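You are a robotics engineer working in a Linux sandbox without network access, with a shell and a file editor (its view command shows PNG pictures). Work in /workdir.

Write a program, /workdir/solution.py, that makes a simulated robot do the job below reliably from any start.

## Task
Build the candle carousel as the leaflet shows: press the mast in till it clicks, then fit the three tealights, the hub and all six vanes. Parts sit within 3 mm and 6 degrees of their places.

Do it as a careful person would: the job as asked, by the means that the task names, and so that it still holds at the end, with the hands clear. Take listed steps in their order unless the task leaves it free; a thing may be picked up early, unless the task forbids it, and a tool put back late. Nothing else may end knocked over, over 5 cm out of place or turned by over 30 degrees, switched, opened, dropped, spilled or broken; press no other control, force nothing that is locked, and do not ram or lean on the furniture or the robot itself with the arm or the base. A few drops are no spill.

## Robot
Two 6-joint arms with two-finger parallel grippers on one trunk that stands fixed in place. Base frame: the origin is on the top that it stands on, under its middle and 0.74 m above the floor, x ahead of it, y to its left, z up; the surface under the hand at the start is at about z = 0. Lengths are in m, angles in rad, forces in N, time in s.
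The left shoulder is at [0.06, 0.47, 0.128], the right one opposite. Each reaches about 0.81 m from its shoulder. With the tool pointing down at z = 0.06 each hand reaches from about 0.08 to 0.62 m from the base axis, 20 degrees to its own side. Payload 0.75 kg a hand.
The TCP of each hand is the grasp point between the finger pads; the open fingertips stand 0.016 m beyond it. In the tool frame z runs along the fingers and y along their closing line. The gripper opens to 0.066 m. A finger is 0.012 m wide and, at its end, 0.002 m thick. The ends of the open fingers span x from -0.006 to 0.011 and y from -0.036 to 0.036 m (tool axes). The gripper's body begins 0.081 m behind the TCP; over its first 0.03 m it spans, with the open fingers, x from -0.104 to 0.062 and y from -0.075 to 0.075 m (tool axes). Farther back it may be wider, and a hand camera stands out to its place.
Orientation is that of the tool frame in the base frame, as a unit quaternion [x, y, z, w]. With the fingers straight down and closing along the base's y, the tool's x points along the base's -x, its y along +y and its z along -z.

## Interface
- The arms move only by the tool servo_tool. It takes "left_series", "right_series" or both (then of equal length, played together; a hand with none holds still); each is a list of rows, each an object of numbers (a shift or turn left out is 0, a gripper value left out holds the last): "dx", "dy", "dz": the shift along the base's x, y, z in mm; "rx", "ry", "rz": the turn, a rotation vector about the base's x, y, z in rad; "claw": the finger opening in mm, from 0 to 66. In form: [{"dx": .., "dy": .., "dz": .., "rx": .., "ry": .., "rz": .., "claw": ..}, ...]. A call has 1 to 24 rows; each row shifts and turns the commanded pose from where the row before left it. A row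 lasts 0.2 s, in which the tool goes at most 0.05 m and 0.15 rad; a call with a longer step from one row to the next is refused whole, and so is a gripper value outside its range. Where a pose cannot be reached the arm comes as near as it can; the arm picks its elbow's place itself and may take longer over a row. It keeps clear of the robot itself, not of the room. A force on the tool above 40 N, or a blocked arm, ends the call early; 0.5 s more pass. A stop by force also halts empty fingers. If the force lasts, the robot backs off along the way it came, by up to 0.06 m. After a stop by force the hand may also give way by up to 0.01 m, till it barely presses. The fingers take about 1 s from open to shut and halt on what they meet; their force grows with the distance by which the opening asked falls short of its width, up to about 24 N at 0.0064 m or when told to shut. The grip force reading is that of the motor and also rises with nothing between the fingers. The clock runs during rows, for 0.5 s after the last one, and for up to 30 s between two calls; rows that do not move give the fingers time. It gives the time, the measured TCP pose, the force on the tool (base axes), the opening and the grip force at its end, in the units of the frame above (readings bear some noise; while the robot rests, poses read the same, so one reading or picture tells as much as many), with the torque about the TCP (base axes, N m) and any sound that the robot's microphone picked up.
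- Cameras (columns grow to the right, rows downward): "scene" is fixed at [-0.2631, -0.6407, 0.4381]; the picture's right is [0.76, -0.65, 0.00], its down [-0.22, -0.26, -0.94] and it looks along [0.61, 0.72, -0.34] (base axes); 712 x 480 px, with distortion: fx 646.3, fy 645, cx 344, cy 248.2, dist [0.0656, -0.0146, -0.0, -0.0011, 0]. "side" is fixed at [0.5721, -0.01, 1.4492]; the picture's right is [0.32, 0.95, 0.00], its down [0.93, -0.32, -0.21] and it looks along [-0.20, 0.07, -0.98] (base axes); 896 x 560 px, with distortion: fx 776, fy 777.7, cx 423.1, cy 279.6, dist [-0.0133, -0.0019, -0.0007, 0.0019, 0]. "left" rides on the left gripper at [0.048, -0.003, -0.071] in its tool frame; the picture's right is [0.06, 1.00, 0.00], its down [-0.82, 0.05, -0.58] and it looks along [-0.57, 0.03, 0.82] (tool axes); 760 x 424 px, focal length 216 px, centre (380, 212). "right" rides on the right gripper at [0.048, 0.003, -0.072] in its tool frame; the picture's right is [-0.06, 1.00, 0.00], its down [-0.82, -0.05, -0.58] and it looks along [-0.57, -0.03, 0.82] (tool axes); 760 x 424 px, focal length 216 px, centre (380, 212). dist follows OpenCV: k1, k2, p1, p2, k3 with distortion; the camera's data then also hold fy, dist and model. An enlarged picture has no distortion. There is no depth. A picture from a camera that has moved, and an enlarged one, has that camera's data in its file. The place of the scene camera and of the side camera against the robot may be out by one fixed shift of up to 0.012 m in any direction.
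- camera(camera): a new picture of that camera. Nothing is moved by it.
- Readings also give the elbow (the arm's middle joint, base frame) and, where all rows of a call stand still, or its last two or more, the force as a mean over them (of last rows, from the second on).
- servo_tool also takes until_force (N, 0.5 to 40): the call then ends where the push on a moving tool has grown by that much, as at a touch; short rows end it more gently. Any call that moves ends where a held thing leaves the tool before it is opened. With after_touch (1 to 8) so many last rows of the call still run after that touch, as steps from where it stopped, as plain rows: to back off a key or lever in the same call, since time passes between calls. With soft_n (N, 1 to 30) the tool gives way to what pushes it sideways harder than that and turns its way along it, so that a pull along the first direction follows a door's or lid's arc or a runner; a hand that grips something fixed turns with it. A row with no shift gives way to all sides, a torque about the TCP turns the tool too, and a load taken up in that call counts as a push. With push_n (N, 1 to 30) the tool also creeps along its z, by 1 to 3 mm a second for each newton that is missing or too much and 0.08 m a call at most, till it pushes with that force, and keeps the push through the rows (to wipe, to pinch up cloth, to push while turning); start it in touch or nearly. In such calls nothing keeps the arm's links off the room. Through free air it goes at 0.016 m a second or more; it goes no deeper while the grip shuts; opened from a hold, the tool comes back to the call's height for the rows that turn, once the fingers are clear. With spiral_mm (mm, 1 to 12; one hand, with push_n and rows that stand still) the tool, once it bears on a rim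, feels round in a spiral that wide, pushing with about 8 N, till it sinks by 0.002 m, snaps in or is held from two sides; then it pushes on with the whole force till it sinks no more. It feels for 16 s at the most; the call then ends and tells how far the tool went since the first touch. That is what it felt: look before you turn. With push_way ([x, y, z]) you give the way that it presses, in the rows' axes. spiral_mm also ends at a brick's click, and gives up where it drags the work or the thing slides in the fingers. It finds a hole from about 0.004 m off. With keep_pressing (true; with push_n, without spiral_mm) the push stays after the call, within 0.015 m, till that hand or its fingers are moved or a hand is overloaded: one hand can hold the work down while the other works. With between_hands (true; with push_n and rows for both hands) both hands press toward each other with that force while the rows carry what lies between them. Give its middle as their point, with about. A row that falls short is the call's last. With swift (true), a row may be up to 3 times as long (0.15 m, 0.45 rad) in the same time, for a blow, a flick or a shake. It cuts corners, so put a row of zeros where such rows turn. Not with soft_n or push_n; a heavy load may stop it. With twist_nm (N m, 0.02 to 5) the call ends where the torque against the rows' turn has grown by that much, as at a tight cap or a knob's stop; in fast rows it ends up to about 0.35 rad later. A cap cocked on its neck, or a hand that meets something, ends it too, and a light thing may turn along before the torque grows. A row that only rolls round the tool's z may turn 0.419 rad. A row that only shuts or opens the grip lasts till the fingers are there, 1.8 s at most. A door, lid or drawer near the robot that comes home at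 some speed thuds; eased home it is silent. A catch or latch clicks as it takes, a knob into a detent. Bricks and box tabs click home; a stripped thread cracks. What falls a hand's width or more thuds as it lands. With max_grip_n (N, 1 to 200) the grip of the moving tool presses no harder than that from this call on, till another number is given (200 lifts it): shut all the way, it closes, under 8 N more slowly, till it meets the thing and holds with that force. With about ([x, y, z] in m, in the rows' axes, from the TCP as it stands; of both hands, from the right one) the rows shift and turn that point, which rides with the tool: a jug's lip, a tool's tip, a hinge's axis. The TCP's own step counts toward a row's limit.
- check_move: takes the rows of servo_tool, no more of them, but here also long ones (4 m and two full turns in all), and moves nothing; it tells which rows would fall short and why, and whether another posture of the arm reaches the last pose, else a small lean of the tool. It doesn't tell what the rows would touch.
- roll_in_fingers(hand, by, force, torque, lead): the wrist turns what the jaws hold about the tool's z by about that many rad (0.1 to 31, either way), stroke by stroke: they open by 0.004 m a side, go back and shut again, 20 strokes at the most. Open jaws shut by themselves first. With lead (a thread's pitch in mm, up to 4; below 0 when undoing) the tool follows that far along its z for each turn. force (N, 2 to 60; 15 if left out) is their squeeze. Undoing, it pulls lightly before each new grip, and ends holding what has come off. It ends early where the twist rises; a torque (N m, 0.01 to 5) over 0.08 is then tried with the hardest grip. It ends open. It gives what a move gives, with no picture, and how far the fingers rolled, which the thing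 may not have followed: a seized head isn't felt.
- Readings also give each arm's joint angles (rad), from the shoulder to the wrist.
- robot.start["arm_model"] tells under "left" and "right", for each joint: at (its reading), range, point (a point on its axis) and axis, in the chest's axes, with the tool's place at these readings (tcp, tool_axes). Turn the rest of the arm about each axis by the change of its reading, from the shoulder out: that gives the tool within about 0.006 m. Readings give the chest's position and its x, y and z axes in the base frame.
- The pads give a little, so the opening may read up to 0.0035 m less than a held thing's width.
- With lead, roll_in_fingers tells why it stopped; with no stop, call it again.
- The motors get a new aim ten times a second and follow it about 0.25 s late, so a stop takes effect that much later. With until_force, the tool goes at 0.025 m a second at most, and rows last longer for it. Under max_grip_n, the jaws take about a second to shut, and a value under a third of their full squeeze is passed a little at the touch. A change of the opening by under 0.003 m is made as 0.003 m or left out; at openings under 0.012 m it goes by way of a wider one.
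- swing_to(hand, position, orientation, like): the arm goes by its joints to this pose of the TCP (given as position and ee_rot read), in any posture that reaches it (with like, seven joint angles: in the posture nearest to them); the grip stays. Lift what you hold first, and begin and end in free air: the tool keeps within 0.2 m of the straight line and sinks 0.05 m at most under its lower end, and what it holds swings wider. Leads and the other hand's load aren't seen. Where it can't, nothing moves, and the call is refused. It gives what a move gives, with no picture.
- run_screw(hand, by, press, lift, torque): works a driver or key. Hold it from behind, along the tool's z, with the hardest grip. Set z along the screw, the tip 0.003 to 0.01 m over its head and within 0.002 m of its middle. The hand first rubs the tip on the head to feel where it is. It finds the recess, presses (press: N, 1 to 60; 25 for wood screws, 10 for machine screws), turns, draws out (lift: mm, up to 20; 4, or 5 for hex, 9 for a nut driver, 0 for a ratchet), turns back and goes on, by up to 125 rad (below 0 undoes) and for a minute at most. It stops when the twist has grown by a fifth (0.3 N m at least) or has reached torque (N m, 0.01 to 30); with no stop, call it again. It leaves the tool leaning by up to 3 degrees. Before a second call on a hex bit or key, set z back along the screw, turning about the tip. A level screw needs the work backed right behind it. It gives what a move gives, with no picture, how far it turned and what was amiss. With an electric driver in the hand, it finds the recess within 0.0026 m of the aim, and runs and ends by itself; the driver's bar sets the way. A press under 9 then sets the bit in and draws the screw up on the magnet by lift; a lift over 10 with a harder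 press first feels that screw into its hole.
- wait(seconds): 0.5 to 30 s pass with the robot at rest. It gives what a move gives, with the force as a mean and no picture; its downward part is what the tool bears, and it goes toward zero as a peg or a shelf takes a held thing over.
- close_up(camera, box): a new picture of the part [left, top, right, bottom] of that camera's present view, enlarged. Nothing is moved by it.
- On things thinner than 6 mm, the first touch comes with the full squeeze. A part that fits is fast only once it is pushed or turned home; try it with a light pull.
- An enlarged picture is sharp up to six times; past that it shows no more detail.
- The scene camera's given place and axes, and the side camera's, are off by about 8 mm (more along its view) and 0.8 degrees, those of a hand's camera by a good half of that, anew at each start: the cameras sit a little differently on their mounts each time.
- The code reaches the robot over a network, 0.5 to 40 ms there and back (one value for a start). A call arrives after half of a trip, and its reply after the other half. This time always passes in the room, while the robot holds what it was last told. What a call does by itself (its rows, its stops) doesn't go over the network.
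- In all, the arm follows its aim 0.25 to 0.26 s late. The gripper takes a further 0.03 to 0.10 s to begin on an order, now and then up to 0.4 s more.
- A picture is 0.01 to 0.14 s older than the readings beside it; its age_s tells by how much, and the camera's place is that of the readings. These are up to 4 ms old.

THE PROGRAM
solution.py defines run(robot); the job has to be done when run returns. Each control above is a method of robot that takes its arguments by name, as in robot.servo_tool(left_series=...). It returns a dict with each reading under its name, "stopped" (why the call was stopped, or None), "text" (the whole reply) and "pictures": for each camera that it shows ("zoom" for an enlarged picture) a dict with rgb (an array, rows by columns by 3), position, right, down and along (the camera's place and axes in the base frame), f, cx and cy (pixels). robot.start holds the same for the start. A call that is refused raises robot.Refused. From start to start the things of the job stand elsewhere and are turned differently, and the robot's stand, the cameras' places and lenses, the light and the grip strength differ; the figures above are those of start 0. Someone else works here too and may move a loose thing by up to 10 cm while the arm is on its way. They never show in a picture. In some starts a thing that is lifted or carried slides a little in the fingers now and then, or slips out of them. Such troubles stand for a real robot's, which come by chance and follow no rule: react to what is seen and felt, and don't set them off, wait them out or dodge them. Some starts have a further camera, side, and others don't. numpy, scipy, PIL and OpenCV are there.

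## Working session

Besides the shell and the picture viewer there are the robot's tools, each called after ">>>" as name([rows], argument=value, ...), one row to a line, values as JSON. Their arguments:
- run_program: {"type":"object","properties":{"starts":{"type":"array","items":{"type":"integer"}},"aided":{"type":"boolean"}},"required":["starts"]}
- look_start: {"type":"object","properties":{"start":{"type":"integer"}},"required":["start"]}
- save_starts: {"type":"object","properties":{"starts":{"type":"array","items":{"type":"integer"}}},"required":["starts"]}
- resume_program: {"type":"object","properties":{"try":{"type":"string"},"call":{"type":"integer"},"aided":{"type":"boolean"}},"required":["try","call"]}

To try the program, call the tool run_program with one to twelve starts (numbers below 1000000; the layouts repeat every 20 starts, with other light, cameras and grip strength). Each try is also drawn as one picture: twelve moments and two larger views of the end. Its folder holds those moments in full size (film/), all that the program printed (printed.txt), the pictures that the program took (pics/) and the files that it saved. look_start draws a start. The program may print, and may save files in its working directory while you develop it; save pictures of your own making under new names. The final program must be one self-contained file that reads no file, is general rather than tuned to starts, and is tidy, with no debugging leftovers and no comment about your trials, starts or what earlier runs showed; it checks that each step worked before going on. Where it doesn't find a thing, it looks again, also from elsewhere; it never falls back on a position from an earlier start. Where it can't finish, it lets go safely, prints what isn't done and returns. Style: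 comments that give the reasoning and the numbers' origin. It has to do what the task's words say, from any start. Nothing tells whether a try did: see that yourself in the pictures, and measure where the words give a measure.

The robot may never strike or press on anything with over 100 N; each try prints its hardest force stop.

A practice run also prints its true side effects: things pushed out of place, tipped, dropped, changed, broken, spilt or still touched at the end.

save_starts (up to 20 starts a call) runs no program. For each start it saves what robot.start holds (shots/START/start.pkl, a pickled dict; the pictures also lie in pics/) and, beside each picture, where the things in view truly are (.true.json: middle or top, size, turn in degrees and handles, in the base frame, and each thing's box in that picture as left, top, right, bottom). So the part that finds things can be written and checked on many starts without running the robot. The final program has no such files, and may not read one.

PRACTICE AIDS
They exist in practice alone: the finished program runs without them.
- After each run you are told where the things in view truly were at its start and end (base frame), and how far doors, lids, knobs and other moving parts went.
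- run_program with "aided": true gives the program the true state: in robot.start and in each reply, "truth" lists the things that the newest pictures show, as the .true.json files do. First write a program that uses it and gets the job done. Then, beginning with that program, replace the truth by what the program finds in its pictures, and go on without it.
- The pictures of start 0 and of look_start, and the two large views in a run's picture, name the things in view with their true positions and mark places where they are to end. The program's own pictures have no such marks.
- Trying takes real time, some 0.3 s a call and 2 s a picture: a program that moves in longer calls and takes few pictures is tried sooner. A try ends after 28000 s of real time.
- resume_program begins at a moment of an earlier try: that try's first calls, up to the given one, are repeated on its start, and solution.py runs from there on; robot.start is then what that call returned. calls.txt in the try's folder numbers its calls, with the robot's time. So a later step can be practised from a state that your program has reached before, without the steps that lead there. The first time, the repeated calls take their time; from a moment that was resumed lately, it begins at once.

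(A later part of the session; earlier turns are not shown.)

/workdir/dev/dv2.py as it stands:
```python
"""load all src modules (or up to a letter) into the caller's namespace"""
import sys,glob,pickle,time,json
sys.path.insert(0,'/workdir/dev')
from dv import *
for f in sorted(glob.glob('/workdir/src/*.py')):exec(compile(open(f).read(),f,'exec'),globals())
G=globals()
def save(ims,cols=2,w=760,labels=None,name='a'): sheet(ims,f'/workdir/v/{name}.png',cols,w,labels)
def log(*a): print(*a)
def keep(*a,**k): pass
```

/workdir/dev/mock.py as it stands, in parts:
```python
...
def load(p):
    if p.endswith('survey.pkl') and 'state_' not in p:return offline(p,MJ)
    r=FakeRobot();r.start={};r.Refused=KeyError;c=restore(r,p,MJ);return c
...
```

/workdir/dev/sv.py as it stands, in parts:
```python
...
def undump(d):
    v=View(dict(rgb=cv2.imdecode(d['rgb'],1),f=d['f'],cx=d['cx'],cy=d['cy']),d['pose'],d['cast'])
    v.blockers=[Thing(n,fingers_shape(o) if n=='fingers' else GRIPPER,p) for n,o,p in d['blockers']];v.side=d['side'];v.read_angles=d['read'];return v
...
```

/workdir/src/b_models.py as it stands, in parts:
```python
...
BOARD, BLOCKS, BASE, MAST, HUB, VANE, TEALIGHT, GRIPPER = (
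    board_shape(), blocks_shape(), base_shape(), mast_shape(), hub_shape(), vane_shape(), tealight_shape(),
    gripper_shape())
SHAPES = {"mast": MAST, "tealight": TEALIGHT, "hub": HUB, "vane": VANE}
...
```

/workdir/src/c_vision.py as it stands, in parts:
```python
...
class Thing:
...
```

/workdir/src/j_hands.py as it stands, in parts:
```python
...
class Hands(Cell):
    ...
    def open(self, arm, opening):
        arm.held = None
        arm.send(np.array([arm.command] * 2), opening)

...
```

```bash
cd /workdir; for s in 100 105 108 109; do echo "=== $s"; grep -aE "FAULT|STOCK|(Trouble|Lost|Error|Timeout): |absent|cut short|^ *[0-9]+ +[0-9]+ (hub|mast|tealight|vane) \[" runs/032_start$s/log.txt | cut -c1-200 | uniq | head -40; done
```

```text
=== 100
  34    54 tealight [1.04 0.55 0.53] share 0.68 [-138.72  146.7     8.94]
  34    54 tealight [1.08 1.07 0.54 0.53 0.43] share 0.70 [-175.02   69.65    0.23]
  34    54 tealight [0.86 0.44 0.41 0.86 0.51 0.53 0.53] share 0.72 [-83.21 403.43   7.08]
  34    54 vane [1.21 0.87 0.68] share 0.86 [-192.88 -194.92    2.14]
  34    54 vane [1.13 1.14 1.12 0.76] share 0.78 [ -54.98 -335.14   14.96]
  34    54 vane [0.99 0.73 0.59 0.66] share 0.68 [-190.89 -351.53    6.19]
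  34    54 vane [1.17 1.17 0.81] share 0.85 [ 165.11 -352.73   15.5 ]
  34    54 vane [1.01] share 0.69 [  37.57 -185.2    14.11]
  34    54 vane [1.] share 0.86 [  -1.92 -174.59   25.88]
  34    54 hub [1.23 1.23 1.47 1.23] share 0.91 [-13.77 226.18   8.98]
  49    78 FAULT drop mast [ 71.02 146.91 123.06]
<run_path>.Lost: the mast is not where it was
  59    92 mast [0.65 0.59 0.7  0.74 0.72 0.72 0.62 0.64 0.53 0.57 0.79 0.22] share 0.60 [45.   93.1  77.44]
  59    92 mast [0.26 0.45 0.44 0.46 0.16 0.29 0.51 0.63 0.57 0.6  0.47 0.63] share 0.51 [ 63.83 222.85  29.05]
  59    92 mast [ 0.47  0.31  0.45  0.27 -0.08  0.45  0.47  0.11  0.64  0.43  0.2   0.53] share 0.51 [ 64.46 191.58  32.34]
  61    98 mast [0.66 0.6  0.68 0.74 0.7  0.75 0.58 0.6  0.53 0.28 0.48 0.48] share 0.40 [47.28 90.15 73.06]
  61    98 mast [0.54 0.48 0.45 0.41 0.2  0.48 0.54 0.59 0.51 0.56 0.29 0.59] share 0.41 [ 65.78 226.47  26.83]
  63   104 mast [0.53 0.49 0.52 0.59 0.58 0.62 0.51 0.51 0.4  0.49 0.51 0.39] share 0.35 [47.42 90.2  73.14]
  63   104 mast [0.3  0.13 0.36 0.41 0.11 0.44 0.5  0.46 0.48 0.51 0.4  0.57] share 0.43 [ 65.65 222.16  25.36]
  91   159 mast [1.08 0.86 1.08 0.86 0.83 0.71 0.84 0.87 0.79 0.85 1.08 0.77] share 0.68 [ 73.21 144.75  32.71]
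  91   159 STOCK 5 mast ERR [ 0.3  0.1 -0.5] yaw -0.0 tilt 97.7/98 true [ 63. 239.  22.] 152
 165   262 FAULT drop tealight [-108.75  123.61   86.7 ]
<run_path>.Lost: the tealight is not where it was
 177   284 tealight [1.   0.46 0.57 0.62 0.09 0.36 0.62 0.09 0.34] share 0.94 [-114.51  123.08    8.91]
 177   284 STOCK 7 tealight ERR [ 0.2  0.4 -0.1] yaw -1.8 tilt 0.1/0 true [-109.  124.   21.] 74
 228   354 FAULT drop hub [ 14.49  65.34 176.11]
<run_path>.Lost: the hub is not where it was
 239   368 hub [1.01] share 0.55 [ 31.18 108.57  38.02]
 239   368 STOCK 8 hub ERR [ 1.3  0.1 -0.3] yaw -29.0 tilt 98.0/100 true [43. 98. 36.] -131
<run_path>.Trouble: the hub has shifted
<run_path>.Lost: the hub is not where it was
 280   451 hub [0.51 0.51 0.5  0.49] share 0.18 [-119.43  105.86    9.19]
 280   451 hub [0.52 0.52 0.49 0.48] share 0.19 [-120.17  106.48    9.2 ]
 280   451 hub [0.65 0.64 0.63 0.64] share 0.26 [-115.78  107.83    9.08]
 280   451 hub [0.49 0.5  0.5  0.62] share 0.26 [-115.65  106.72    9.21]
 280   451 hub [1.26 1.29 0.7  0.8 ] share 0.83 [-121.89  114.66   37.2 ]
 280   451 STOCK 9 hub ERR [-8.6 -7.  14. ] yaw 0.4 tilt 38.9/140 true [-114.  111.   25.] 36
<run_path>.Trouble: the fingers missed the hub
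=== 105
  34    53 tealight [0.98 0.47 0.59] share 0.60 [-69.72 363.12   8.85]
  34    53 tealight [0.96 0.47 0.51] share 0.63 [-127.8   292.83    8.6 ]
  34    53 tealight [0.85 0.33 0.5  0.42] share 0.59 [-178.99  205.67   -0.22]
  34    53 vane [1.17 1.15 0.84] share 0.83 [-163.03   -3.07   15.5 ]
  34    53 vane [1.21 1.16 1.16 0.84] share 0.88 [  38.4  -314.29   24.99]
  34    53 vane [1.08] share 0.75 [   8.42 -379.39   13.66]
  34    53 vane [1.1] share 0.80 [  20.22 -193.17   13.71]
  34    53 vane [1.09 1.09 0.74] share 0.76 [ 143.26 -131.34   15.71]
  34    53 vane [0.77 0.67 0.7  0.7 ] share 0.49 [-232.68 -256.89   12.78]
  34    53 vane [0.76 0.6  0.68 0.73] share 0.48 [-240.15 -254.38   11.06]
  34    53 hub [1.16 1.17 1.15 1.4 ] share 0.89 [112.46 249.2    9.11]
  38    68 vane [0.9  0.86 0.84 0.92] share 0.49 [-239.72 -250.96    7.57]
  38    68 vane [0.86 0.79 0.72 0.73] share 0.37 [-241.48 -246.49    2.22]
  38    68 vane [0.85 0.68 0.8  0.63] share 0.44 [-252.12 -244.35  -30.96]
  40    72 vane [0.78 0.64] share 0.35 [-235.19 -254.28    7.85]
  40    72 vane [0.8  0.69 0.56] share 0.37 [-232.96 -252.99  -26.49]
  40    72 vane [0.84 0.78 0.79 0.73] share 0.39 [-242.07 -250.13    4.77]
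  40    72 vane [0.31 0.29 0.35 0.5 ] share 0.32 [-233.83 -250.49   -1.92]
  42    77 vane [1.27 0.79] share 0.83 [-236.58 -256.07    2.06]
  42    77 STOCK 4 vane ERR [-0.3  0.1 -0.4] yaw -0.0 tilt 161.3/159 true [-219. -219.   11.] 64
  53    94 FAULT drop mast [ 50.72  99.59 130.93]
<run_path>.Lost: the mast is not where it was
  63   106 mast [0.63 0.56 0.48 0.5  0.44 0.52 0.5  0.54 0.45 0.62 0.47 0.54] share 0.50 [158.64  95.39  32.83]
  63   106 mast [0.9  0.83 0.87 0.68 0.56 0.75 0.82 0.77 0.74 0.68 0.6  0.5 ] share 0.53 [118.43  62.83  54.94]
  63   106 mast [0.58 0.54 0.56 0.56 0.52 0.54 0.55 0.48 0.48 0.42 0.4  0.43] share 0.49 [220.19   9.75  10.07]
  63   106 mast [0.59 0.5  0.35 0.26 0.23 0.26 0.66 0.69 0.63 0.65 0.69 0.67] share 0.69 [170.94  -0.77  -1.01]
  63   106 STOCK 5 mast ERR [-6.7 65.4 18.1] yaw -0.0 tilt 69.2/90 true [153.  16.  16.] -14
<run_path>.Lost: the mast is not where it was
  70   121 mast [1.27 0.97 0.94 0.78 0.75 0.74] share 0.85 [137.25 -48.14  13.78]
  70   121 STOCK 6 mast ERR [-0.1 -0.2 -0.9] yaw 0.0 tilt 90.6/90 true [153.  16.  16.] -14
 127   206 FAULT drop tealight [-111.94   47.86   64.48]
<run_path>.Lost: the tealight is not where it was
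 137   218 tealight [0.67 0.56 1.14 0.63 0.42 1.15] share 0.77 [-112.71   46.95    9.28]
 137   218 STOCK 7 tealight ERR [0.4 0.9 0.3] yaw -0.2 tilt 0.3/0 true [-113.   46.   21.] -104
<run_path>.Lost: the tealight is not where it was
 190   297 tealight [0.86 0.51 0.45 0.87 0.61 0.37] share 0.66 [-50.04 312.91   9.1 ]
 190   297 STOCK 8 tealight ERR [0.  0.3 0.3] yaw 0.2 tilt 0.8/0 true [-50. 310.  21.] 116
 268   420 FAULT drop hub [-10.09   0.23 197.54]
<run_path>.Lost: the hub is not where it was
 279   433 hub [0.53 0.52 0.47 0.48] share 0.27 [70.67 54.13  8.98]
=== 108
  34    54 tealight [0.97 0.53 0.59] share 0.62 [-150.02  212.88    8.47]
  34    54 tealight [0.94 0.55 0.55] share 0.58 [-59.49 250.23   8.71]
  34    54 tealight [0.91 0.7  0.58 0.54 0.47 0.52 0.43 0.93 0.7  0.58 0.6  0.49 0.35] share 0.62 [-164.7    41.65    8.76]
  34    54 vane [1.18 1.18 0.72 0.77] share 0.79 [-170.43 -206.31    9.01]
  34    54 vane [1.26 1.26 0.73 0.67] share 0.89 [ 133.71 -317.06   22.43]
  34    54 vane [1.05] share 0.65 [-145.94 -122.18   13.65]
  34    54 vane [1.09] share 0.78 [  73.52 -328.61   15.12]
  34    54 vane [1.14] share 0.87 [ 100.56 -162.45   22.95]
  34    54 vane [1.] share 0.91 [ -14.56 -134.33   25.73]
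  34    54 hub [1.18 1.4  1.4  1.17] share 0.87 [ -2.71 376.75   8.99]
  45    76 FAULT drop mast [ 46.14  88.81 124.97]
<run_path>.Lost: the mast is not where it was
  55    89 mast [0.79 0.64 0.79 0.78 0.82 0.68 0.8  0.65 0.69 0.64 0.69 0.63] share 0.37 [238.42  95.25   0.74]
  55    89 mast [0.75 0.66 0.72 0.62 0.65 0.71 0.75 0.74 0.8  0.78 0.75 0.69] share 0.38 [206.93  96.17  -0.13]
  55    89 mast [0.52 0.62 0.63 0.61 0.75 0.54 0.72 0.66 0.63 0.74 0.54 0.67] share 0.47 [192.82  90.88  -0.12]
  55    89 mast [0.65 0.52 0.54 0.68 0.69 0.59 0.58 0.24 0.71 0.66 0.57 0.65] share 0.41 [156.4   80.85   9.51]
  57    95 mast [0.59 0.2  0.46 0.03 0.   0.43 0.4  0.23 0.41 0.15 0.2  0.45] share 0.26 [132.73  83.12 119.22]
  57    95 mast [0.52 0.23 0.2  0.23 0.01 0.48 0.52 0.46 0.49 0.46 0.4  0.43] share 0.35 [203.46 100.03   7.37]
  57    95 mast [0.5  0.51 0.49 0.43 0.4  0.49 0.34 0.46 0.32 0.35 0.36 0.24] share 0.39 [215.51  98.99  -1.22]
  57    95 mast [0.54 0.45 0.57 0.52 0.51 0.58 0.46 0.52 0.44 0.41 0.43 0.35] share 0.38 [-6.55 78.43 27.92]
  60   104 mast [0.54 0.38 0.31 0.07 0.06 0.52 0.47 0.22 0.4  0.12 0.01 0.28] share 0.25 [137.78  94.81 128.26]
  60   104 mast [ 0.5   0.22  0.22  0.11 -0.    0.42  0.5   0.5   0.37  0.4   0.4   0.27] share 0.31 [206.2   94.98  -0.61]
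  60   104 mast [0.33 0.38 0.31 0.33 0.37 0.34 0.39 0.36 0.38 0.37 0.33 0.38] share 0.25 [80.66 87.76 56.6 ]
  60   104 mast [ 0.37  0.11  0.33 -0.08 -0.09  0.13  0.46  0.38  0.32  0.43  0.35  0.41] share 0.35 [162.95 101.64  58.15]
  88   158 mast [0.5  0.32 0.12 0.34 0.26 0.47 0.48 0.33 0.02 0.32 0.27 0.45] share 0.20 [-402.69  182.88  144.22]
  88   158 mast [0.48 0.31 0.19 0.44 0.25 0.37 0.46 0.42 0.18 0.44 0.26 0.37] share 0.13 [-404.06  154.31   98.32]
  88   158 mast [0.43 0.25 0.07 0.27 0.2  0.41 0.34 0.38 0.16 0.25 0.22 0.39] share 0.21 [-404.46  119.04  102.88]
  88   158 mast [0.33 0.36 0.14 0.38 0.23 0.41 0.3  0.34 0.12 0.41 0.34 0.34] share 0.27 [-341.97  409.21   69.95]
  92   171 mast [0.55 0.6  0.49 0.5  0.5  0.46 0.58 0.5  0.57 0.49 0.47 0.57] share 0.38 [-426.57  301.15   66.52]
  92   171 mast [0.59 0.5  0.57 0.47 0.49 0.53 0.48 0.56 0.48 0.58 0.47 0.6 ] share 0.23 [-521.9   214.24    1.23]
  92   171 mast [0.51 0.55 0.66 0.49 0.46 0.51 0.57 0.54 0.57 0.57 0.55 0.57] share 0.33 [-463.04   60.41  -62.84]
  92   171 mast [0.53 0.51 0.45 0.53 0.38 0.54 0.53 0.51 0.52 0.54 0.52 0.57] share 0.36 [-508.8   268.8   -44.18]
  94   177 mast [0.62 0.5  0.51 0.49 0.49 0.5  0.64 0.54 0.63 0.52 0.52 0.5 ] share 0.43 [-431.45  134.15  103.81]
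  94   177 mast [0.62 0.51 0.51 0.5  0.49 0.51 0.59 0.49 0.49 0.49 0.49 0.48] share 0.32 [-420.13  158.18  116.61]
  94   177 mast [0.51 0.5  0.58 0.5  0.49 0.49 0.63 0.49 0.36 0.49 0.48 0.6 ] share 0.37 [-447.31  142.06  144.66]
  94   177 mast [0.57 0.46 0.55 0.55 0.43 0.45 0.47 0.45 0.52 0.43 0.42 0.53] share 0.29 [-476.18   97.22   67.84]
  96   183 mast [0.69 0.57 0.38 0.58 0.56 0.69] share 0.26 [-443.45  161.4   121.53]
  96   183 mast [0.68 0.57 0.38 0.57 0.56 0.68 0.68 0.67 0.58 0.58 0.38 0.57] share 0.26 [-537.55  149.62   -1.88]
  96   183 mast [0.68 0.66 0.48 0.67 0.57 0.68 0.59 0.4  0.67 0.38 0.26 0.68] share 0.39 [-564.49  103.36    6.93]
  96   183 mast [0.72 0.62 0.71 0.61 0.61 0.69 0.56 0.66 0.57 0.65 0.64 0.56] share 0.56 [-515.82    2.1    -1.4 ]
=== 109
  34    54 tealight [1.03 0.47 0.58] share 0.65 [-107.7  391.5    8.8]
  34    54 tealight [1.13 0.53 0.56] share 0.70 [-127.7   118.55    8.86]
  34    54 tealight [1.   0.58 0.57] share 0.59 [-57.54 248.51   8.98]
  34    54 vane [1.14 0.85] share 0.76 [-187.04 -343.65    6.76]
  34    54 vane [1.2  0.74 0.6 ] share 0.84 [  97.55 -373.04   25.67]
  34    54 vane [1.13 1.12] share 0.78 [ -69.4  -229.97   14.11]
  34    54 vane [1.01 0.72] share 0.66 [ -17.06 -304.59   15.13]
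  34    54 vane [1.05 1.05 0.71] share 0.73 [ 148.64 -126.14   15.46]
  34    54 vane [0.97] share 0.87 [ -15.04 -134.41   26.41]
  34    54 hub [1.45 1.45 1.21 1.21] share 0.92 [ 17.35 310.33   8.95]
  43    75 FAULT drop mast [ 44.82  90.95 141.58]
<run_path>.Lost: the mast is not where it was
  53    89 mast [0.94 0.92 0.94 0.91 0.87 0.75 0.88 0.81 0.75 0.91 1.1  0.84] share 0.80 [29.47 81.65 19.24]
  53    89 STOCK 2 mast ERR [ 0.4  0.  -0.1] yaw -0.0 tilt 92.0/92 true [108.  30.  18.] 54
 149   250 FAULT drop tealight [ -3.68 169.82  69.68]
<run_path>.Lost: the tealight is not where it was
 159   262 tealight [1.02 0.5  0.47] share 0.77 [ -4.74 171.5    9.26]
 159   262 STOCK 3 tealight ERR [0.8 0.2 0.2] yaw -0.2 tilt 0.3/0 true [ -5. 169.  21.] 178
 222   342 FAULT drop hub [ -0.04  14.5  202.67]
<run_path>.Lost: the hub is not where it was
 233   354 hub [0.73 0.71 0.69 0.69] share 0.51 [123.6   12.41   9.11]
 233   354 hub [0.19 0.2  0.24 0.17] share 0.21 [104.34   5.16   9.01]
 233   354 hub [0.89 0.63 0.84 0.76] share 0.55 [109.47  15.32  30.57]
 233   354 hub [0.79 1.24 1.23 0.75] share 0.92 [101.69  14.19  38.06]
 233   354 STOCK 4 hub ERR [ -3.6 -11.4  14.3] yaw -0.6 tilt 39.3/140 true [115.  17.  25.] -65
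<run_path>.Trouble: the fingers missed the hub
<run_path>.Trouble: the hub has shifted
<run_path>.Trouble: the fingers missed the hub
<run_path>.Trouble: the hub has shifted
<run_path>.Trouble: the fingers missed the hub
<run_path>.Lost: the hub is not where it was
```

```bash
cd /workdir; cat dev/sv.py | head -40; ls runs/032_start*/stock | tr '\n' ' '; cat > dev/st.py <<'E'
"""load a stock pickle"""
exec(open('/workdir/dev/sv.py').read())
ALL=dict(SHAPES,board=BOARD,blocks=BLOCKS,base=BASE)
def loads(p):
    D=pickle.load(open(p,'rb'));T=[]
    for t in D['parts']:
        x=Thing(t['name'],ALL[t['name']],t['pose']);x.__dict__.update(t);T.append(x)
    D['V']=[undump(v) for v in D['views']];D['T']=T
    return D
if __name__=='__main__':
    ims=[];L=[]
    for a in sys.argv[1:]:
        s,n,*i=a.split(':');D=loads(glob.glob(f'/workdir/runs/03[2-9]_start{s}/stock/{int(n):02d}.pkl')[-1])
        for k in ([int(x) for x in i] or range(len(D['V']))):ims.append(D['V'][k].rgb);L.append(f'{s}:{n}:{k}')
    save(ims,2,760,L)
E
python3 dev/st.py 108:4 100:4:0:1
```

```text
exec(open('/workdir/dev/dv2.py').read())
class Dummy: pass
def undump(d):
    v=View(dict(rgb=cv2.imdecode(d['rgb'],1),f=d['f'],cx=d['cx'],cy=d['cy']),d['pose'],d['cast'])
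    v.blockers=[Thing(n,fingers_shape(o) if n=='fingers' else GRIPPER,p) for n,o,p in d['blockers']];v.side=d['side'];v.read_angles=d['read'];return v
def load_survey(path):
    D=pickle.load(open(path,'rb'));return [undump(d) for d in D['views']],D
def truth(k):
    T={}
    for f in glob.glob(f'/workdir/shots/{k%20}/pics/*.true.json'):
        for t in json.load(open(f))['things']:T[(t['name'],tuple(t['centre']))]=t
    T=list(T.values());b=[t for t in T if 'board' in t['name']][0]['centre']
    for t in T:t['w']=np.array(t['centre'])-[b[0],b[1],0]
    return T
def relocalised(path):
    V,D=load_survey(path);cache=path+'.loc';sc=Scene([])
    import os
    if os.path.exists(cache):
        for v,(p,b) in zip(V,pickle.load(open(cache,'rb'))):v.pose=p;v.blockers[0 if v.side=='left' else 1].pose=b
        return V,D
    out=[]
    for v in V:
        tool=v.blockers[0 if v.side=='left' else 1]
        fit_edges([(v,t) for t in sc.fixed],[v,tool],sc.things,(5,3,2,1),prior(.0015,.005));out.append((v.pose,tool.pose))
    pickle.dump(out,open(cache,'wb'));return V,D
BBOX={'vane':np.array([.0405,0,.003]),'hub':np.array([0,0,.017]),'tealight':np.array([0,0,.012]),'mast':np.array([0,0,.075])}
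def compare(found,k,verbose=True):
    T=truth(k);out=[]
    for t in T:
        n=[x for x in ('vane','hub','tealight') if x in t['name']]
        if not n:continue
        F=[f for f in found if f.name==n[0]];d=[np.linalg.norm(apply(f.pose,BBOX[f.name])-t['w']) for f in F]
        if not F or min(d)>.02:out.append((n[0],t['w'],None));continue
        f=F[int(np.argmin(d))];dy=(yaw(f.pose)/DEG-t['yaw']+180)%360-180
        if n[0]=='tealight':dy=(dy+270)%360-180
        if n[0]=='hub':dy=(dy+30)%60-30
        out.append((n[0],t['w'],np.r_[(apply(f.pose,BBOX[f.name])-t['w'])/MM,dy,tilt(f.pose)/DEG-t['tilt']]))
    return out
def crops(V,at,things,n=4,half=.07,size=300,scene=None):
    t=Thing('x',VANE,shift(*at)@shift(-.04));out=[]
runs/032_start100/stock: 02.pkl 03.pkl 04.pkl 05.pkl 06.pkl 07.pkl 08.pkl 09.pkl  runs/032_start101/stock: 02.pkl 03.pkl 04.pkl 05.pkl 06.pkl 07.pkl 08.pkl 09.pkl 10.pkl 11.pkl 12.pkl  runs/032_start102/stock: 02.pkl 03.pkl 04.pkl 05.pkl 06.pkl 07.pkl 08.pkl 09.pkl 10.pkl 11.pkl 12.pkl 13.pkl 14.pkl 15.pkl 16.pkl 17.pkl 18.pkl 19.pkl 20.pkl 21.pkl 22.pkl 23.pkl 24.pkl 25.pkl 26.pkl 27.pkl 28.pkl 29.pkl 30.pkl 31.pkl 32.pkl 33.pkl 34.pkl 35.pkl 36.pkl 37.pkl 38.pkl 39.pkl 40.pkl 41.pkl 42.pkl 43.pkl 44.pkl 45.pkl 46.pkl 47.pkl 48.pkl 49.pkl 50.pkl 51.pkl 52.pkl 53.pkl 54.pkl 55.pkl 56.pkl 57.pkl 58.pkl 59.pkl 60.pkl  runs/032_start103/stock: 02.pkl 03.pkl 04.pkl 05.pkl 06.pkl 07.pkl  runs/032_start104/stock: 02.pkl 03.pkl 04.pkl 05.pkl 06.pkl 07.pkl 08.pkl 09.pkl 10.pkl  runs/032_start105/stock: 02.pkl 03.pkl 04.pkl 05.pkl 06.pkl 07.pkl 08.pkl 09.pkl 10.pkl 11.pkl 12.pkl 13.pkl 14.pkl 15.pkl 16.pkl 17.pkl 18.pkl 19.pkl 20.pkl 21.pkl 22.pkl 23.pkl 24.pkl 25.pkl  runs/032_start106/stock: 02.pkl 03.pkl 04.pkl 05.pkl 06.pkl 07.pkl 08.pkl 09.pkl 10.pkl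 11.pkl 12.pkl 13.pkl  runs/032_start107/stock: 02.pkl 03.pkl 04.pkl 05.pkl 06.pkl 07.pkl 08.pkl 09.pkl 10.pkl 11.pkl 12.pkl 13.pkl 14.pkl 15.pkl 16.pkl 17.pkl 18.pkl 19.pkl 20.pkl 21.pkl 22.pkl 23.pkl 24.pkl 25.pkl 26.pkl 27.pkl  runs/032_start108/stock: 02.pkl 03.pkl 04.pkl 05.pkl 06.pkl 07.pkl 08.pkl 09.pkl 10.pkl 11.pkl 12.pkl 13.pkl 14.pkl 15.pkl 16.pkl 17.pkl 18.pkl 19.pkl 20.pkl 21.pkl 22.pkl  runs/032_start109/stock: 02.pkl 03.pkl 04.pkl 
```

View /workdir/v/a.png

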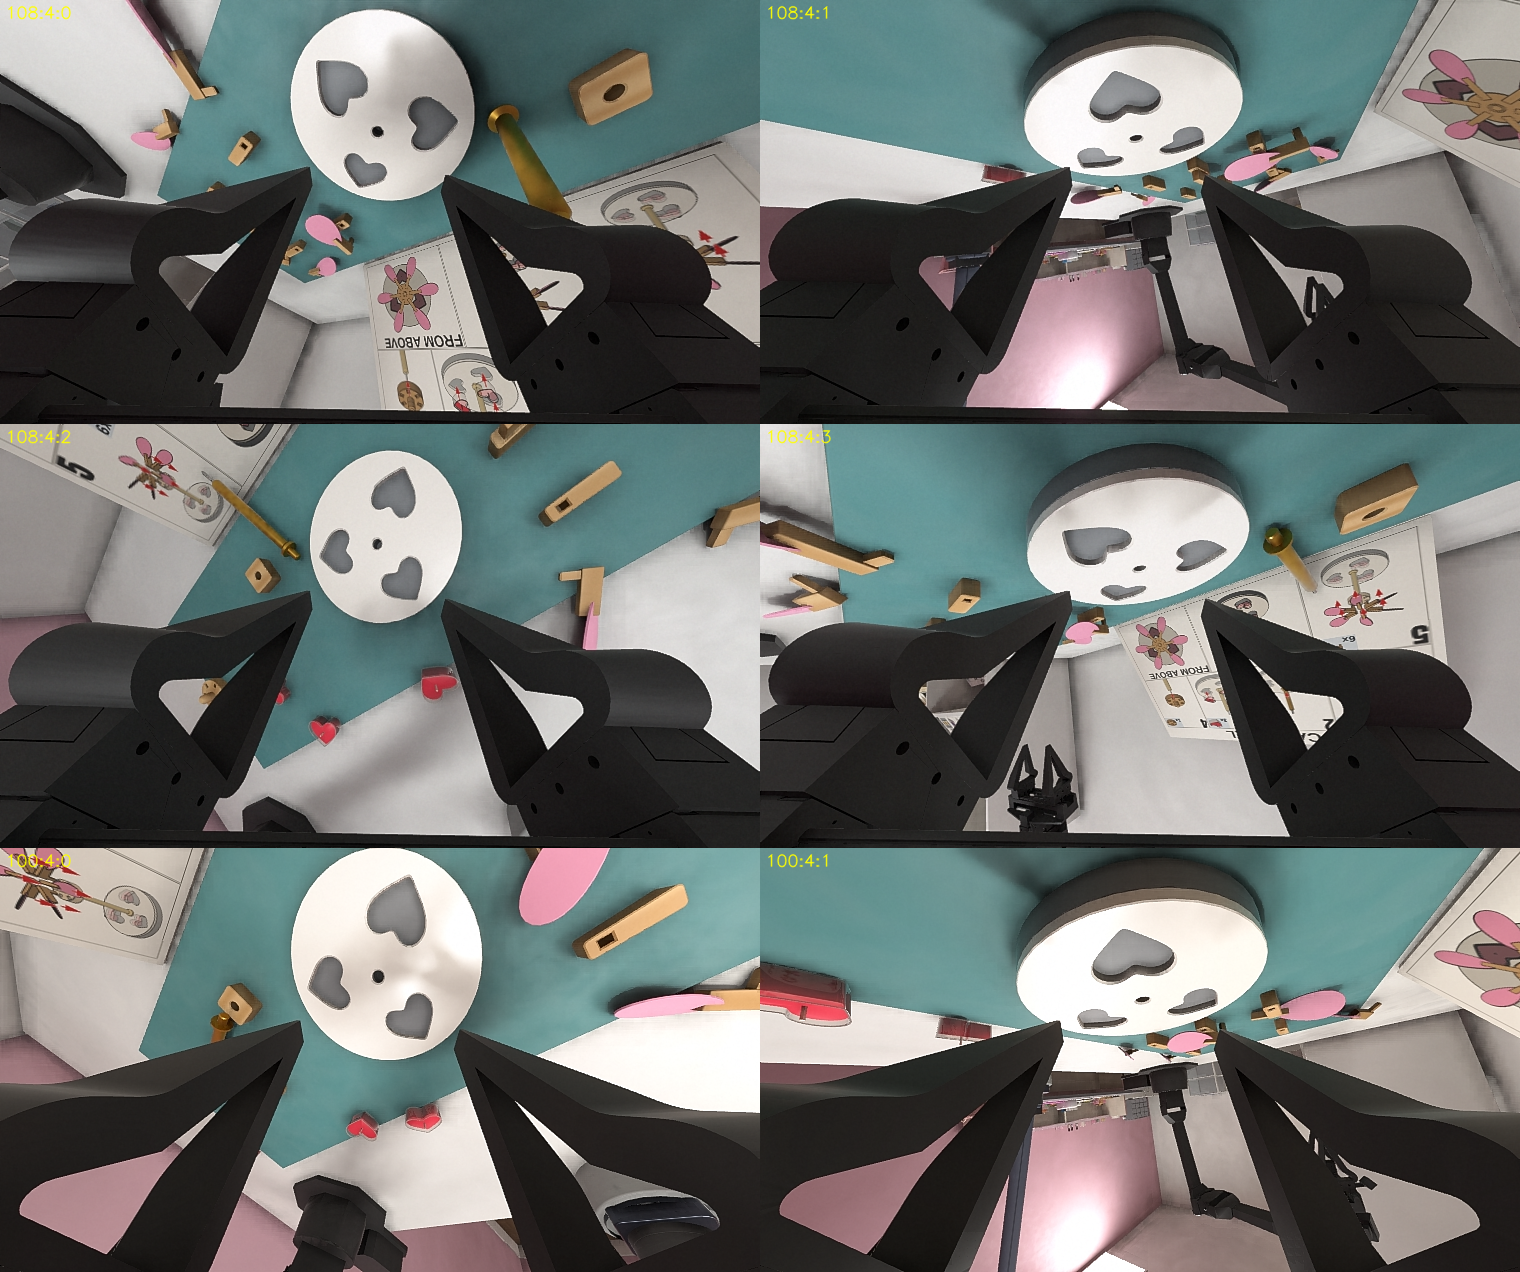

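```bash
cd /workdir; for s in 101 102 103 104 106 107; do echo "=== $s"; grep -aE "FAULT|STOCK|(Trouble|Lost|Error|Timeout): |absent|cut short" runs/032_start$s/log.txt | sed 's/<run_path>.//' | cut -c1-150 | uniq | head -44; done
```

```text
=== 101
  44    74 FAULT drop mast [ 44.29 114.09 123.69]
Lost: the mast is not where it was
  54    87 STOCK 2 mast ERR [-0.4 -0.4 -0.6] yaw -0.0 tilt 92.0/92 true [76. 35. 18.] -165
 129   198 FAULT drop tealight [-129.38   65.6    54.6 ]
Lost: the tealight is not where it was
 139   212 STOCK 3 tealight ERR [0.2 0.3 0.3] yaw 0.4 tilt 0.3/0 true [-128.   65.   21.] -116
 177   269 FAULT drop hub [-16.42 303.53  67.9 ]
Lost: the hub is not where it was
 226   346 STOCK 7 hub ERR [ 0.5 -0.2 -0.6] yaw 0.4 tilt 0.3/0 true [-17. 302.  26.] 151
 325   512 FAULT drop vane [-261.01   23.32  216.66]
Lost: the vane is not where it was
 339   543 STOCK 8 vane ERR [ 0.6 -0.1 -0.5] yaw -0.1 tilt 80.0/80 true [-249.   50.   10.] 173
 393   635 FAULT drop vane [ 178.9  -190.66  140.9 ]
Lost: the vane is not where it was
 502   825 STOCK 12 vane ERR [-0.  -0.7 -0.8] yaw 0.2 tilt 100.5/102 true [ 149. -205.   23.] -120
=== 102
  46    84 FAULT drop mast [ 23.7   46.04 136.47]
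Lost: the mast is not where it was
  56    98 absent vane [111.65  75.29  19.36] 0.05653710247349823 283
  56    98 STOCK 2 vane ERR [ 2.1 -1.9  3. ] yaw -5.1 tilt 168.3/133 true [129.  59.  20.] 43
  56    98 STOCK 2 mast ERR [ 1.   0.  -0.7] yaw 0.0 tilt 102.6/103 true [84. 91. 27.] 143
Lost: the tealight is not where it was
  87   144 STOCK 3 tealight ERR [ 0.1  0.4 -0.3] yaw 0.8 tilt 0.2/0 true [-230.    3.   12.] -95
 137   227 FAULT drop tealight [-250.81   58.18   44.04]
Lost: the tealight is not where it was
 147   241 STOCK 4 tealight ERR [ 0.3  0.  -0.2] yaw -0.9 tilt 0.7/0 true [-228.   57.   12.] -22
 226   358 FAULT drop hub [ 64.35 124.3  163.63]
Lost: the hub is not where it was
 237   375 STOCK 5 hub ERR [ 3.   2.9 -0.1] yaw 2.5 tilt 23.4/29 true [ 64. 116.  37.] -59
Trouble: the vane has shifted
 325   522 FAULT drop vane [  -6.72 -128.1   141.1 ]
Lost: the vane is not where it was
 335   535 STOCK 6 vane ERR [ 0.2 -0.6  0.5] yaw 0.2 tilt 159.8/159 true [  11. -137.   20.] -60
 428   700 FAULT drop vane [ -45.17 -231.71   96.11]
Lost: the vane is not where it was
 485   797 STOCK 10 vane ERR [ 5.2 -6.8 -8.7] yaw -6.5 tilt 45.6/133 true [129.  59.  20.] 43
Lost: the vane is not where it was
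 494   816 STOCK 13 vane ERR [-0.2  0.3 -0.1] yaw -0.1 tilt 133.9/133 true [129.  59.  20.] 43
Lost: the vane is not where it was
 503   836 STOCK 16 vane ERR [ 4.8 -6.5 -7.5] yaw -6.0 tilt 47.7/133 true [129.  59.  20.] 43
Lost: the vane is not where it was
 513   857 STOCK 19 vane ERR [ 0.1 -0.1 -0.8] yaw -0.2 tilt 134.4/133 true [129.  59.  20.] 43
Lost: the vane is not where it was
 521   870 STOCK 22 vane ERR [-0.1 -0.2 -0.8] yaw -0.2 tilt 133.7/133 true [129.  59.  20.] 43
Lost: the vane is not where it was
 530   889 STOCK 25 vane ERR [ 0.  -0.1 -1.1] yaw -0.6 tilt 133.3/133 true [129.  59.  20.] 43
Lost: the vane is not where it was
 538   903 STOCK 28 vane ERR [-0.2 -0.  -0.3] yaw -0.2 tilt 134.8/133 true [129.  59.  20.] 43
Lost: the vane is not where it was
 546   919 STOCK 31 vane ERR [-0.2 -0.3 -0.4] yaw 0.0 tilt 135.2/133 true [129.  59.  20.] 43
Lost: the vane is not where it was
 556   941 STOCK 34 vane ERR [ 0.1  0.2 -0.9] yaw -0.2 tilt 134.0/133 true [129.  59.  20.] 43
Lost: the vane is not where it was
 565   960 STOCK 37 vane ERR [ 0.   0.1 -0.2] yaw -0.2 tilt 134.0/133 true [129.  59.  20.] 43
Lost: the vane is not where it was
 574   979 STOCK 40 vane ERR [0.1 0.1 0. ] yaw -0.3 tilt 134.0/133 true [129.  59.  20.] 43
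Lost: the vane is not where it was
 583   999 STOCK 43 vane ERR [-0.1 -0.1 -0.4] yaw -0.2 tilt 133.9/133 true [129.  59.  20.] 43
Lost: the vane is not where it was
 592  1018 STOCK 46 vane ERR [-0.2 -0.3 -0.4] yaw -0.3 tilt 134.1/133 true [129.  59.  20.] 43
=== 103
  44    77 FAULT drop mast [ 13.62  30.46 135.17]
Lost: the mast is not where it was
  62   102 absent tealight [-142.56   56.62   20.4 ] 0.366 500
  62   102 STOCK 2 tealight ERR [-0.5 -0.3 -0.3] yaw -1.0 tilt 0.4/0 true [-148.   54.   21.] 173
  62   102 STOCK 2 mast ERR [-0.1  0.  -0.9] yaw 0.0 tilt 92.6/92 true [-131.   73.   18.] 17
Lost: the tealight is not where it was
 125   214 STOCK 3 tealight ERR [-0.6 -0.3 -0.3] yaw -0.0 tilt 0.6/0 true [-265.   39.   12.] 156
 153   260 FAULT drop tealight [-126.53   -3.01   59.15]
Lost: the tealight is not where it was
 163   272 STOCK 4 tealight ERR [ 0.5  0.5 -0.2] yaw 0.3 tilt 0.6/0 true [-130.   -2.   21.] 24
 204   337 FAULT drop hub [ 43.24 113.52 158.05]
Lost: the hub is not where it was
 215   351 STOCK 5 hub ERR [ 7.5  6.3 -8.9] yaw 2.8 tilt 0.2/22 true [ 41. 113.  35.] 33
Trouble: the hub has shifted
 303   502 FAULT drop vane [-92.44   0.12 184.44]
Lost: the vane is not where it was
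 313   514 STOCK 6 vane ERR [ 0.3 -0.2  0.4] yaw 0.1 tilt 159.6/159 true [-96. -74.  20.] 153
 346   588 FAULT drop vane [-59.54 145.43 161.2 ]
Lost: the vane is not where it was
 356   601 STOCK 7 vane ERR [ 0.9  0.7 -0.3] yaw -0.4 tilt 160.5/159 true [-82. 126.  20.] 46
=== 104
  48    78 FAULT drop mast [ 26.76  53.15 128.91]
Lost: the mast is not where it was
  64    98 STOCK 2 mast ERR [ 0.9 -2.4  0.9] yaw 0.0 tilt 77.9/78 true [-82.  64.  32.] 21
 127   190 FAULT drop tealight [11.96 53.22 97.98]
Lost: the tealight is not where it was
 140   210 STOCK 4 tealight ERR [-0.5 -1.2  0. ] yaw -1.2 tilt 13.6/14 true [ 7. 47. 40.] 154
 222   340 FAULT drop hub [  1.48  15.34 201.77]
Lost: the hub is not where it was
 235   359 STOCK 6 hub ERR [-1.2  0.1 -0.3] yaw -0.9 tilt 0.9/0 true [122. -17.  26.] -9
 333   526 FAULT drop vane [-156.34 -101.13  131.97]
Lost: the vane is not where it was
 488   791 STOCK 10 vane ERR [0.7 1.2 0.4] yaw -0.6 tilt 84.2/85 true [-174.  -41.   14.] 169
=== 106
  44    78 FAULT drop mast [ 40.32  86.01 143.79]
Lost: the mast is not where it was
  54    92 STOCK 2 mast ERR [ 1.7  0.7 -1.6] yaw 0.0 tilt 91.3/92 true [106. 135.  18.] -66
 131   209 FAULT drop tealight [-200.48  109.39   75.74]
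Lost: the tealight is not where it was
 195   315 STOCK 6 tealight ERR [ 0.1  0.7 -0.6] yaw 0.1 tilt 0.3/0 true [-202.  108.   12.] 111
 233   372 FAULT drop hub [  7.39  36.6  202.65]
Lost: the hub is not where it was
 244   387 absent vane [-169.88  -32.51    8.51] 0.08033240997229917 361
 244   387 STOCK 7 hub ERR [-0.7  0.1 -1.2] yaw 0.8 tilt 16.8/16 true [-169.   50.   24.] -38
 348   572 FAULT drop vane [-121.84   -7.64  185.65]
Lost: the vane is not where it was
 358   586 STOCK 10 vane ERR [-0.7  0.1 -1.3] yaw -0.8 tilt 14.4/14 true [-182.  -38.    8.] -71
 364   604 STOCK 12 vane ERR [-0.6  0.1 -0.6] yaw -0.6 tilt 48.8/48 true [-111.   -7.   25.] -159
 401   676 FAULT drop vane [-149.37   34.51   92.29]
Lost: the vane is not where it was
 413   701 STOCK 13 vane ERR [-0.6 -0.4 -1. ] yaw -0.0 tilt 51.1/54 true [-163.    9.   12.] -85
=== 107
  43    72 FAULT drop mast [ 46.23  88.34 128.23]
Lost: the mast is not where it was
 141   264 STOCK 12 mast ERR [-0.4  0.8  0.7] yaw 0.0 tilt 91.5/92 true [111.  29.  18.] 61
 151   290 cut short [] stopped in row 12 (right hand): the held thing left the tool; the commanded pose is now the measured one right [ 1.29  0.69  1
    raise Trouble("a move was cut short: %s" % (reply["stopped"] or "out of reach"))
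Trouble: a move was cut short: stopped in row 12 (right hand): the held thing left the tool; the commanded pose is now the measured one
 158   298 STOCK 13 mast ERR [ 0.2  0.5 -1.5] yaw 0.0 tilt 92.4/92 true [-70. 165.  18.] 97
Lost: the tealight is not where it was
 209   379 STOCK 14 tealight ERR [ 0.   0.4 -0.1] yaw -0.2 tilt 0.6/0 true [-262.   15.   12.] -172
 248   443 FAULT drop tealight [-70.8  208.18  74.26]
Lost: the tealight is not where it was
 294   524 STOCK 18 tealight ERR [-0.8  0.9 -0.3] yaw 2.3 tilt 0.7/0 true [-70. 207.  21.] 0
 329   580 FAULT drop hub [ 63.   310.19  73.51]
Lost: the hub is not where it was
 376   658 STOCK 22 hub ERR [0.2 0.1 0.7] yaw 0.1 tilt 0.3/0 true [ 64. 308.  26.] 29
 443   754 FAULT drop vane [   1.97 -106.8   145.64]
Lost: the vane is not where it was
 454   770 STOCK 23 vane ERR [ 0.9  0.5 -0.7] yaw 0.3 tilt 141.0/142 true [  24. -114.   29.] -62
 587   995 FAULT drop vane [-151.32 -254.51  124.18]
Lost: the vane is not where it was
 680  1158 STOCK 27 vane ERR [-0.5 -0.7  0.8] yaw -2.0 tilt 169.2/159 true [-202. -270.   11.] -62
```

```bash
cd /workdir; grep -av "File\|\^\^\|raise \|Traceback\|^    [a-z]\|^$" runs/032_start107/log.txt | awk '$1>=141 && $1<=190' | cut -c1-200 | grep -av "mast \[.*share"; echo; grep -av "File\|\^\^\|raise \|Traceback\|^    [a-z]\|^$" runs/032_start105/log.txt | awk '$1>=262' | cut -c1-250 | head -40
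```

```text
 141   264 right share 0.90 684 [2.71 0.41]
 141   264 found [('mast', array([110.64,  29.85,  18.7 ]))] hints []
 141   264 STOCK 12 mast ERR [-0.4  0.8  0.7] yaw 0.0 tilt 91.5/92 true [111.  29.  18.] 61
 141   264 STATE mast0 call 141
 141   264 PLAN mast [110.64  29.85  18.7 ] r w12 lean15 c2.44 -> MEET(r w12 lean21 c0.59) l w12 lean15 c0.46 on base yaw -90 spin 0
 143   277 refit mast share 0.82 194 [ 0.96 -0.34 -0.43 -0.12 -0.03  0.05]
 143   277    view 3 ERR [0.6 0.6 0.4] yaw 0.0 tilt 91.4/92 true [111.  29.  18.] 61
 146   281 at grasp [-0.77 -0.36  0.64]
 147   282 shut on 12.1 of 12.5 29.5
 150   284 refit mast share 0.86 180 [ 0.62  0.32 -0.13 -0.09 -0.34 -0.67]
 150   284    view 4 ERR [ 0.3 -0.7  1.2] yaw 0.0 tilt 91.0/92 true [112.  31.  51.] 61
 150   284 DELIVER mast r w12 lean-1 c0.00 -> MEET(r w12 lean21 c0.59) l w12 lean15 c0.46 on base yaw -90 spin 0
 151   290 TEXT stopped in row 12 (right hand): the held thing left the tool; the commanded pose is now the measured one
 151   290 cut short [] stopped in row 12 (right hand): the held thing left the tool; the commanded pose is now the measured one right [ 1.29  0.69  1.04 -0.12  1.08 -2.36]
 152   291 STATE mast0 call 152
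 154   292 STATE mast0 call 154
 158   298 found [('mast', array([-69.8 , 165.51,  16.51]))] hints []
 158   298 STOCK 13 mast ERR [ 0.2  0.5 -1.5] yaw 0.0 tilt 92.4/92 true [-70. 165.  18.] 97
 158   298 STATE mast0 call 158
 158   298 PLAN mast [-69.8  165.51  16.51] l w12 lean5 c2.31 -> l w12 lean90 c1.63 on base yaw 0 spin 0
 162   310 refit mast share 0.82 164 [ 0.29 -0.06 -0.01  0.11  0.08 -0.15]
 162   310    view 5 ERR [ 0.6  0.3 -1.5] yaw 0.0 tilt 92.5/92 true [-70. 165.  18.] 97
 164   312 at grasp [-0.31 -1.02  0.4 ]
 165   314 shut on 12.1 of 12.5 30.6
 168   316 refit mast share 0.82 147 [-0.11 -0.37 -0.04  0.05 -0.31  0.13]
 168   316    view 6 ERR [ 0.2 -0.3 -0.5] yaw 0.0 tilt 92.2/92 true [-69. 165.  50.] 99
 168   316 DELIVER mast l w12 lean-1 c0.00 -> l w12 lean89 c0.50 on base yaw 0 spin 0
 171   323 refit mast share 0.77 149 [ 0.04  0.11 -0.22 -0.15 -0.01  0.03]
 171   323    view 7 ERR [-0.9 -0.7  0.8] yaw -0.0 tilt 0.1/0 true [-10.   2. 119.] 54
 171   323 refit base share 0.00 0 [0. 0. 0. 0. 0. 0.]
 171   323    view 8 ERR [0. 0. 0.] yaw 0.0 tilt 0.0/0 true [-10.   0.  19.] -90
 172   324 lowered to 17 [ 0.7  -0.23  0.41] [0.5, 0.2, 2.4]
 173   325 lowered to 7 [-0.33 -0.57  0.67] [0.0, 0.0, 2.1]
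 174   327 lowered to -1 [-0.57 -0.16  2.62] [2.4, -0.6, 2.0]
 175   329 TEXT heard: snap
 180   333 refit mast share 0.75 166 [-0.2   4.28  4.18  5.7  -1.25 -0.19]
 180   333    view 9 ERR [-1.8 -3.2  3.8] yaw -0.0 tilt 5.8/0 true [-10.   0.  90.] 56
 180   333 off seat mast [5.27 5.84] [-0.2   4.28  4.18  5.7  -1.25 -0.19]
 183   340 refit mast share 0.65 388 [-0.87  0.06 -0.92  0.06 -0.11 -0.07]
 183   340    view 10 ERR [-1.  -0.  -0.9] yaw -0.0 tilt 0.1/0 true [-10.   0.  90.] 56
 183   340 off seat mast [1.37 0.12] [-0.87  0.06 -0.92  0.06 -0.11 -0.07]
 183   340 STATE mast1 call 183
 183   340 PLAN tealight [-174.15   71.98   16.54] l w39 lean8 c0.43 -> l w39 lean20 c0.63 on base yaw 60 spin 0
 186   348 refit tealight share 0.59 295 [-0.81  1.53 -1.04 -0.1  -0.26  0.19]
 186   348    view 11 ERR [-0.3 -0.4 -1.6] yaw -1.6 tilt 17.2/20 true [-175.   74.   17.] 72
 190   352 at grasp [-0.2  -0.32  0.72]

<run_path>.Lost: the mast is not where it was
<run_path>.Lost: the mast is not where it was
<run_path>.Lost: the tealight is not where it was
<run_path>.Lost: the tealight is not where it was
 262   405 at grasp [-0.24  0.67 -0.78]
 263   407 shut on 14.0 of 15.0 33.1
 266   409 refit hub share 1.00 159 [-0.17  0.56  0.14  0.36  0.11  0.09]
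 266   409    view 42 ERR [-0.2  0.2 -0.2] yaw -0.3 tilt 1.0/1 true [112. 250.  58.] 117
 266   409 DELIVER hub l w15 lean-1 c0.00 -> l w15 lean15 c0.93 on mast yaw -153 spin 0
 268   420 FAULT drop hub [-10.09   0.23 197.54]
<run_path>.Lost: the hub is not where it was
 273   426 STATE hub0 call 273
 275   427 STATE hub0 call 275
 279   433 hub [0.53 0.52 0.47 0.48] share 0.27 [70.67 54.13  8.98]
 279   433 hub [-0.06 -0.04 -0.06 -0.07] share 0.29 [56.87 42.02  9.01]
 279   433 hub [-0.48 -0.47 -0.47 -0.47] share 0.23 [ 4.75 17.37  9.03]
 279   433 hub [-0.49 -0.5  -0.49 -0.49] share 0.16 [14.14 20.34  8.98]
 279   433 hub [0.93 0.81 0.7  0.74] share 0.51 [70.9  64.08 37.69]
 279   433 hub [0.67] share 0.23 [ -0.12  30.75 105.96]
 279   433 hub [0.61 0.59 0.52] share 0.22 [15.76 13.99 96.87]
 279   433 hub [0.55 0.72 0.52] share 0.32 [58.06 35.35 60.01]
 279   433 found [] hints [array([-0.  ,  0.02,  0.11]), array([0.02, 0.03, 0.1 ])]
 281   439 hub [-0.53 -0.52 -0.52 -0.52] share 0.15 [ 3.98 17.33  8.99]
 281   439 hub [-0.53 -0.54 -0.54 -0.54] share 0.09 [14.47 20.58  9.  ]
 281   439 hub [0.59] share 0.16 [ -0.25  30.79 105.29]
 281   439 hub [0.59 0.52 0.54] share 0.17 [  7.66  15.7  110.66]
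 281   439 hub [0.39 0.41 0.36 0.3 ] share 0.23 [ -8.85   1.83 140.74]
 281   439 found [] hints [array([-0.  ,  0.02,  0.11]), array([0.02, 0.03, 0.1 ])]
 283   445 hub [-0.54 -0.54 -0.55 -0.54] share 0.18 [ 1.75 14.5   9.01]
 283   445 hub [0.39] share 0.14 [ -5.09  28.3  119.91]
 283   445 hub [0.39] share 0.13 [-27.47  24.46 146.78]
 283   445 hub [0.32 0.32 0.34 0.31] share 0.14 [ 23.46  13.09 125.08]
 283   445 found [] hints [array([-0.  ,  0.02,  0.12]), array([-0.03,  0.01,  0.15])]
 283   445 STATE tealight3 call 283
 284   445 refit tealight share 0.75 159 [  6.05  -3.34 -10.11   0.95   4.15   0.75]
 284   445    view 43 ERR [  6.9  -2.2 -10.1] yaw 1.8 tilt 4.3/0 true [15. 42. 35.] 149
 284   445 off seat tealight [12.78  4.32] [  6.05  -3.34 -10.11   0.95   4.15   0.75]
 286   452 refit tealight share 0.62 457 [-0.11 -0.94 -0.51  0.28 -0.23 -0.92]
 286   452    view 44 ERR [-0.2  0.3 -0.5] yaw 0.1 tilt 0.4/0 true [15. 42. 35.] 149
 286   452 off seat tealight [1.13 0.99] [-0.11 -0.94 -0.51  0.28 -0.23 -0.92]
```

```bash
cd /workdir; python3 dev/st.py 105:11:0:1:2:3 109:4:0:1
```

```text
(no output)
```

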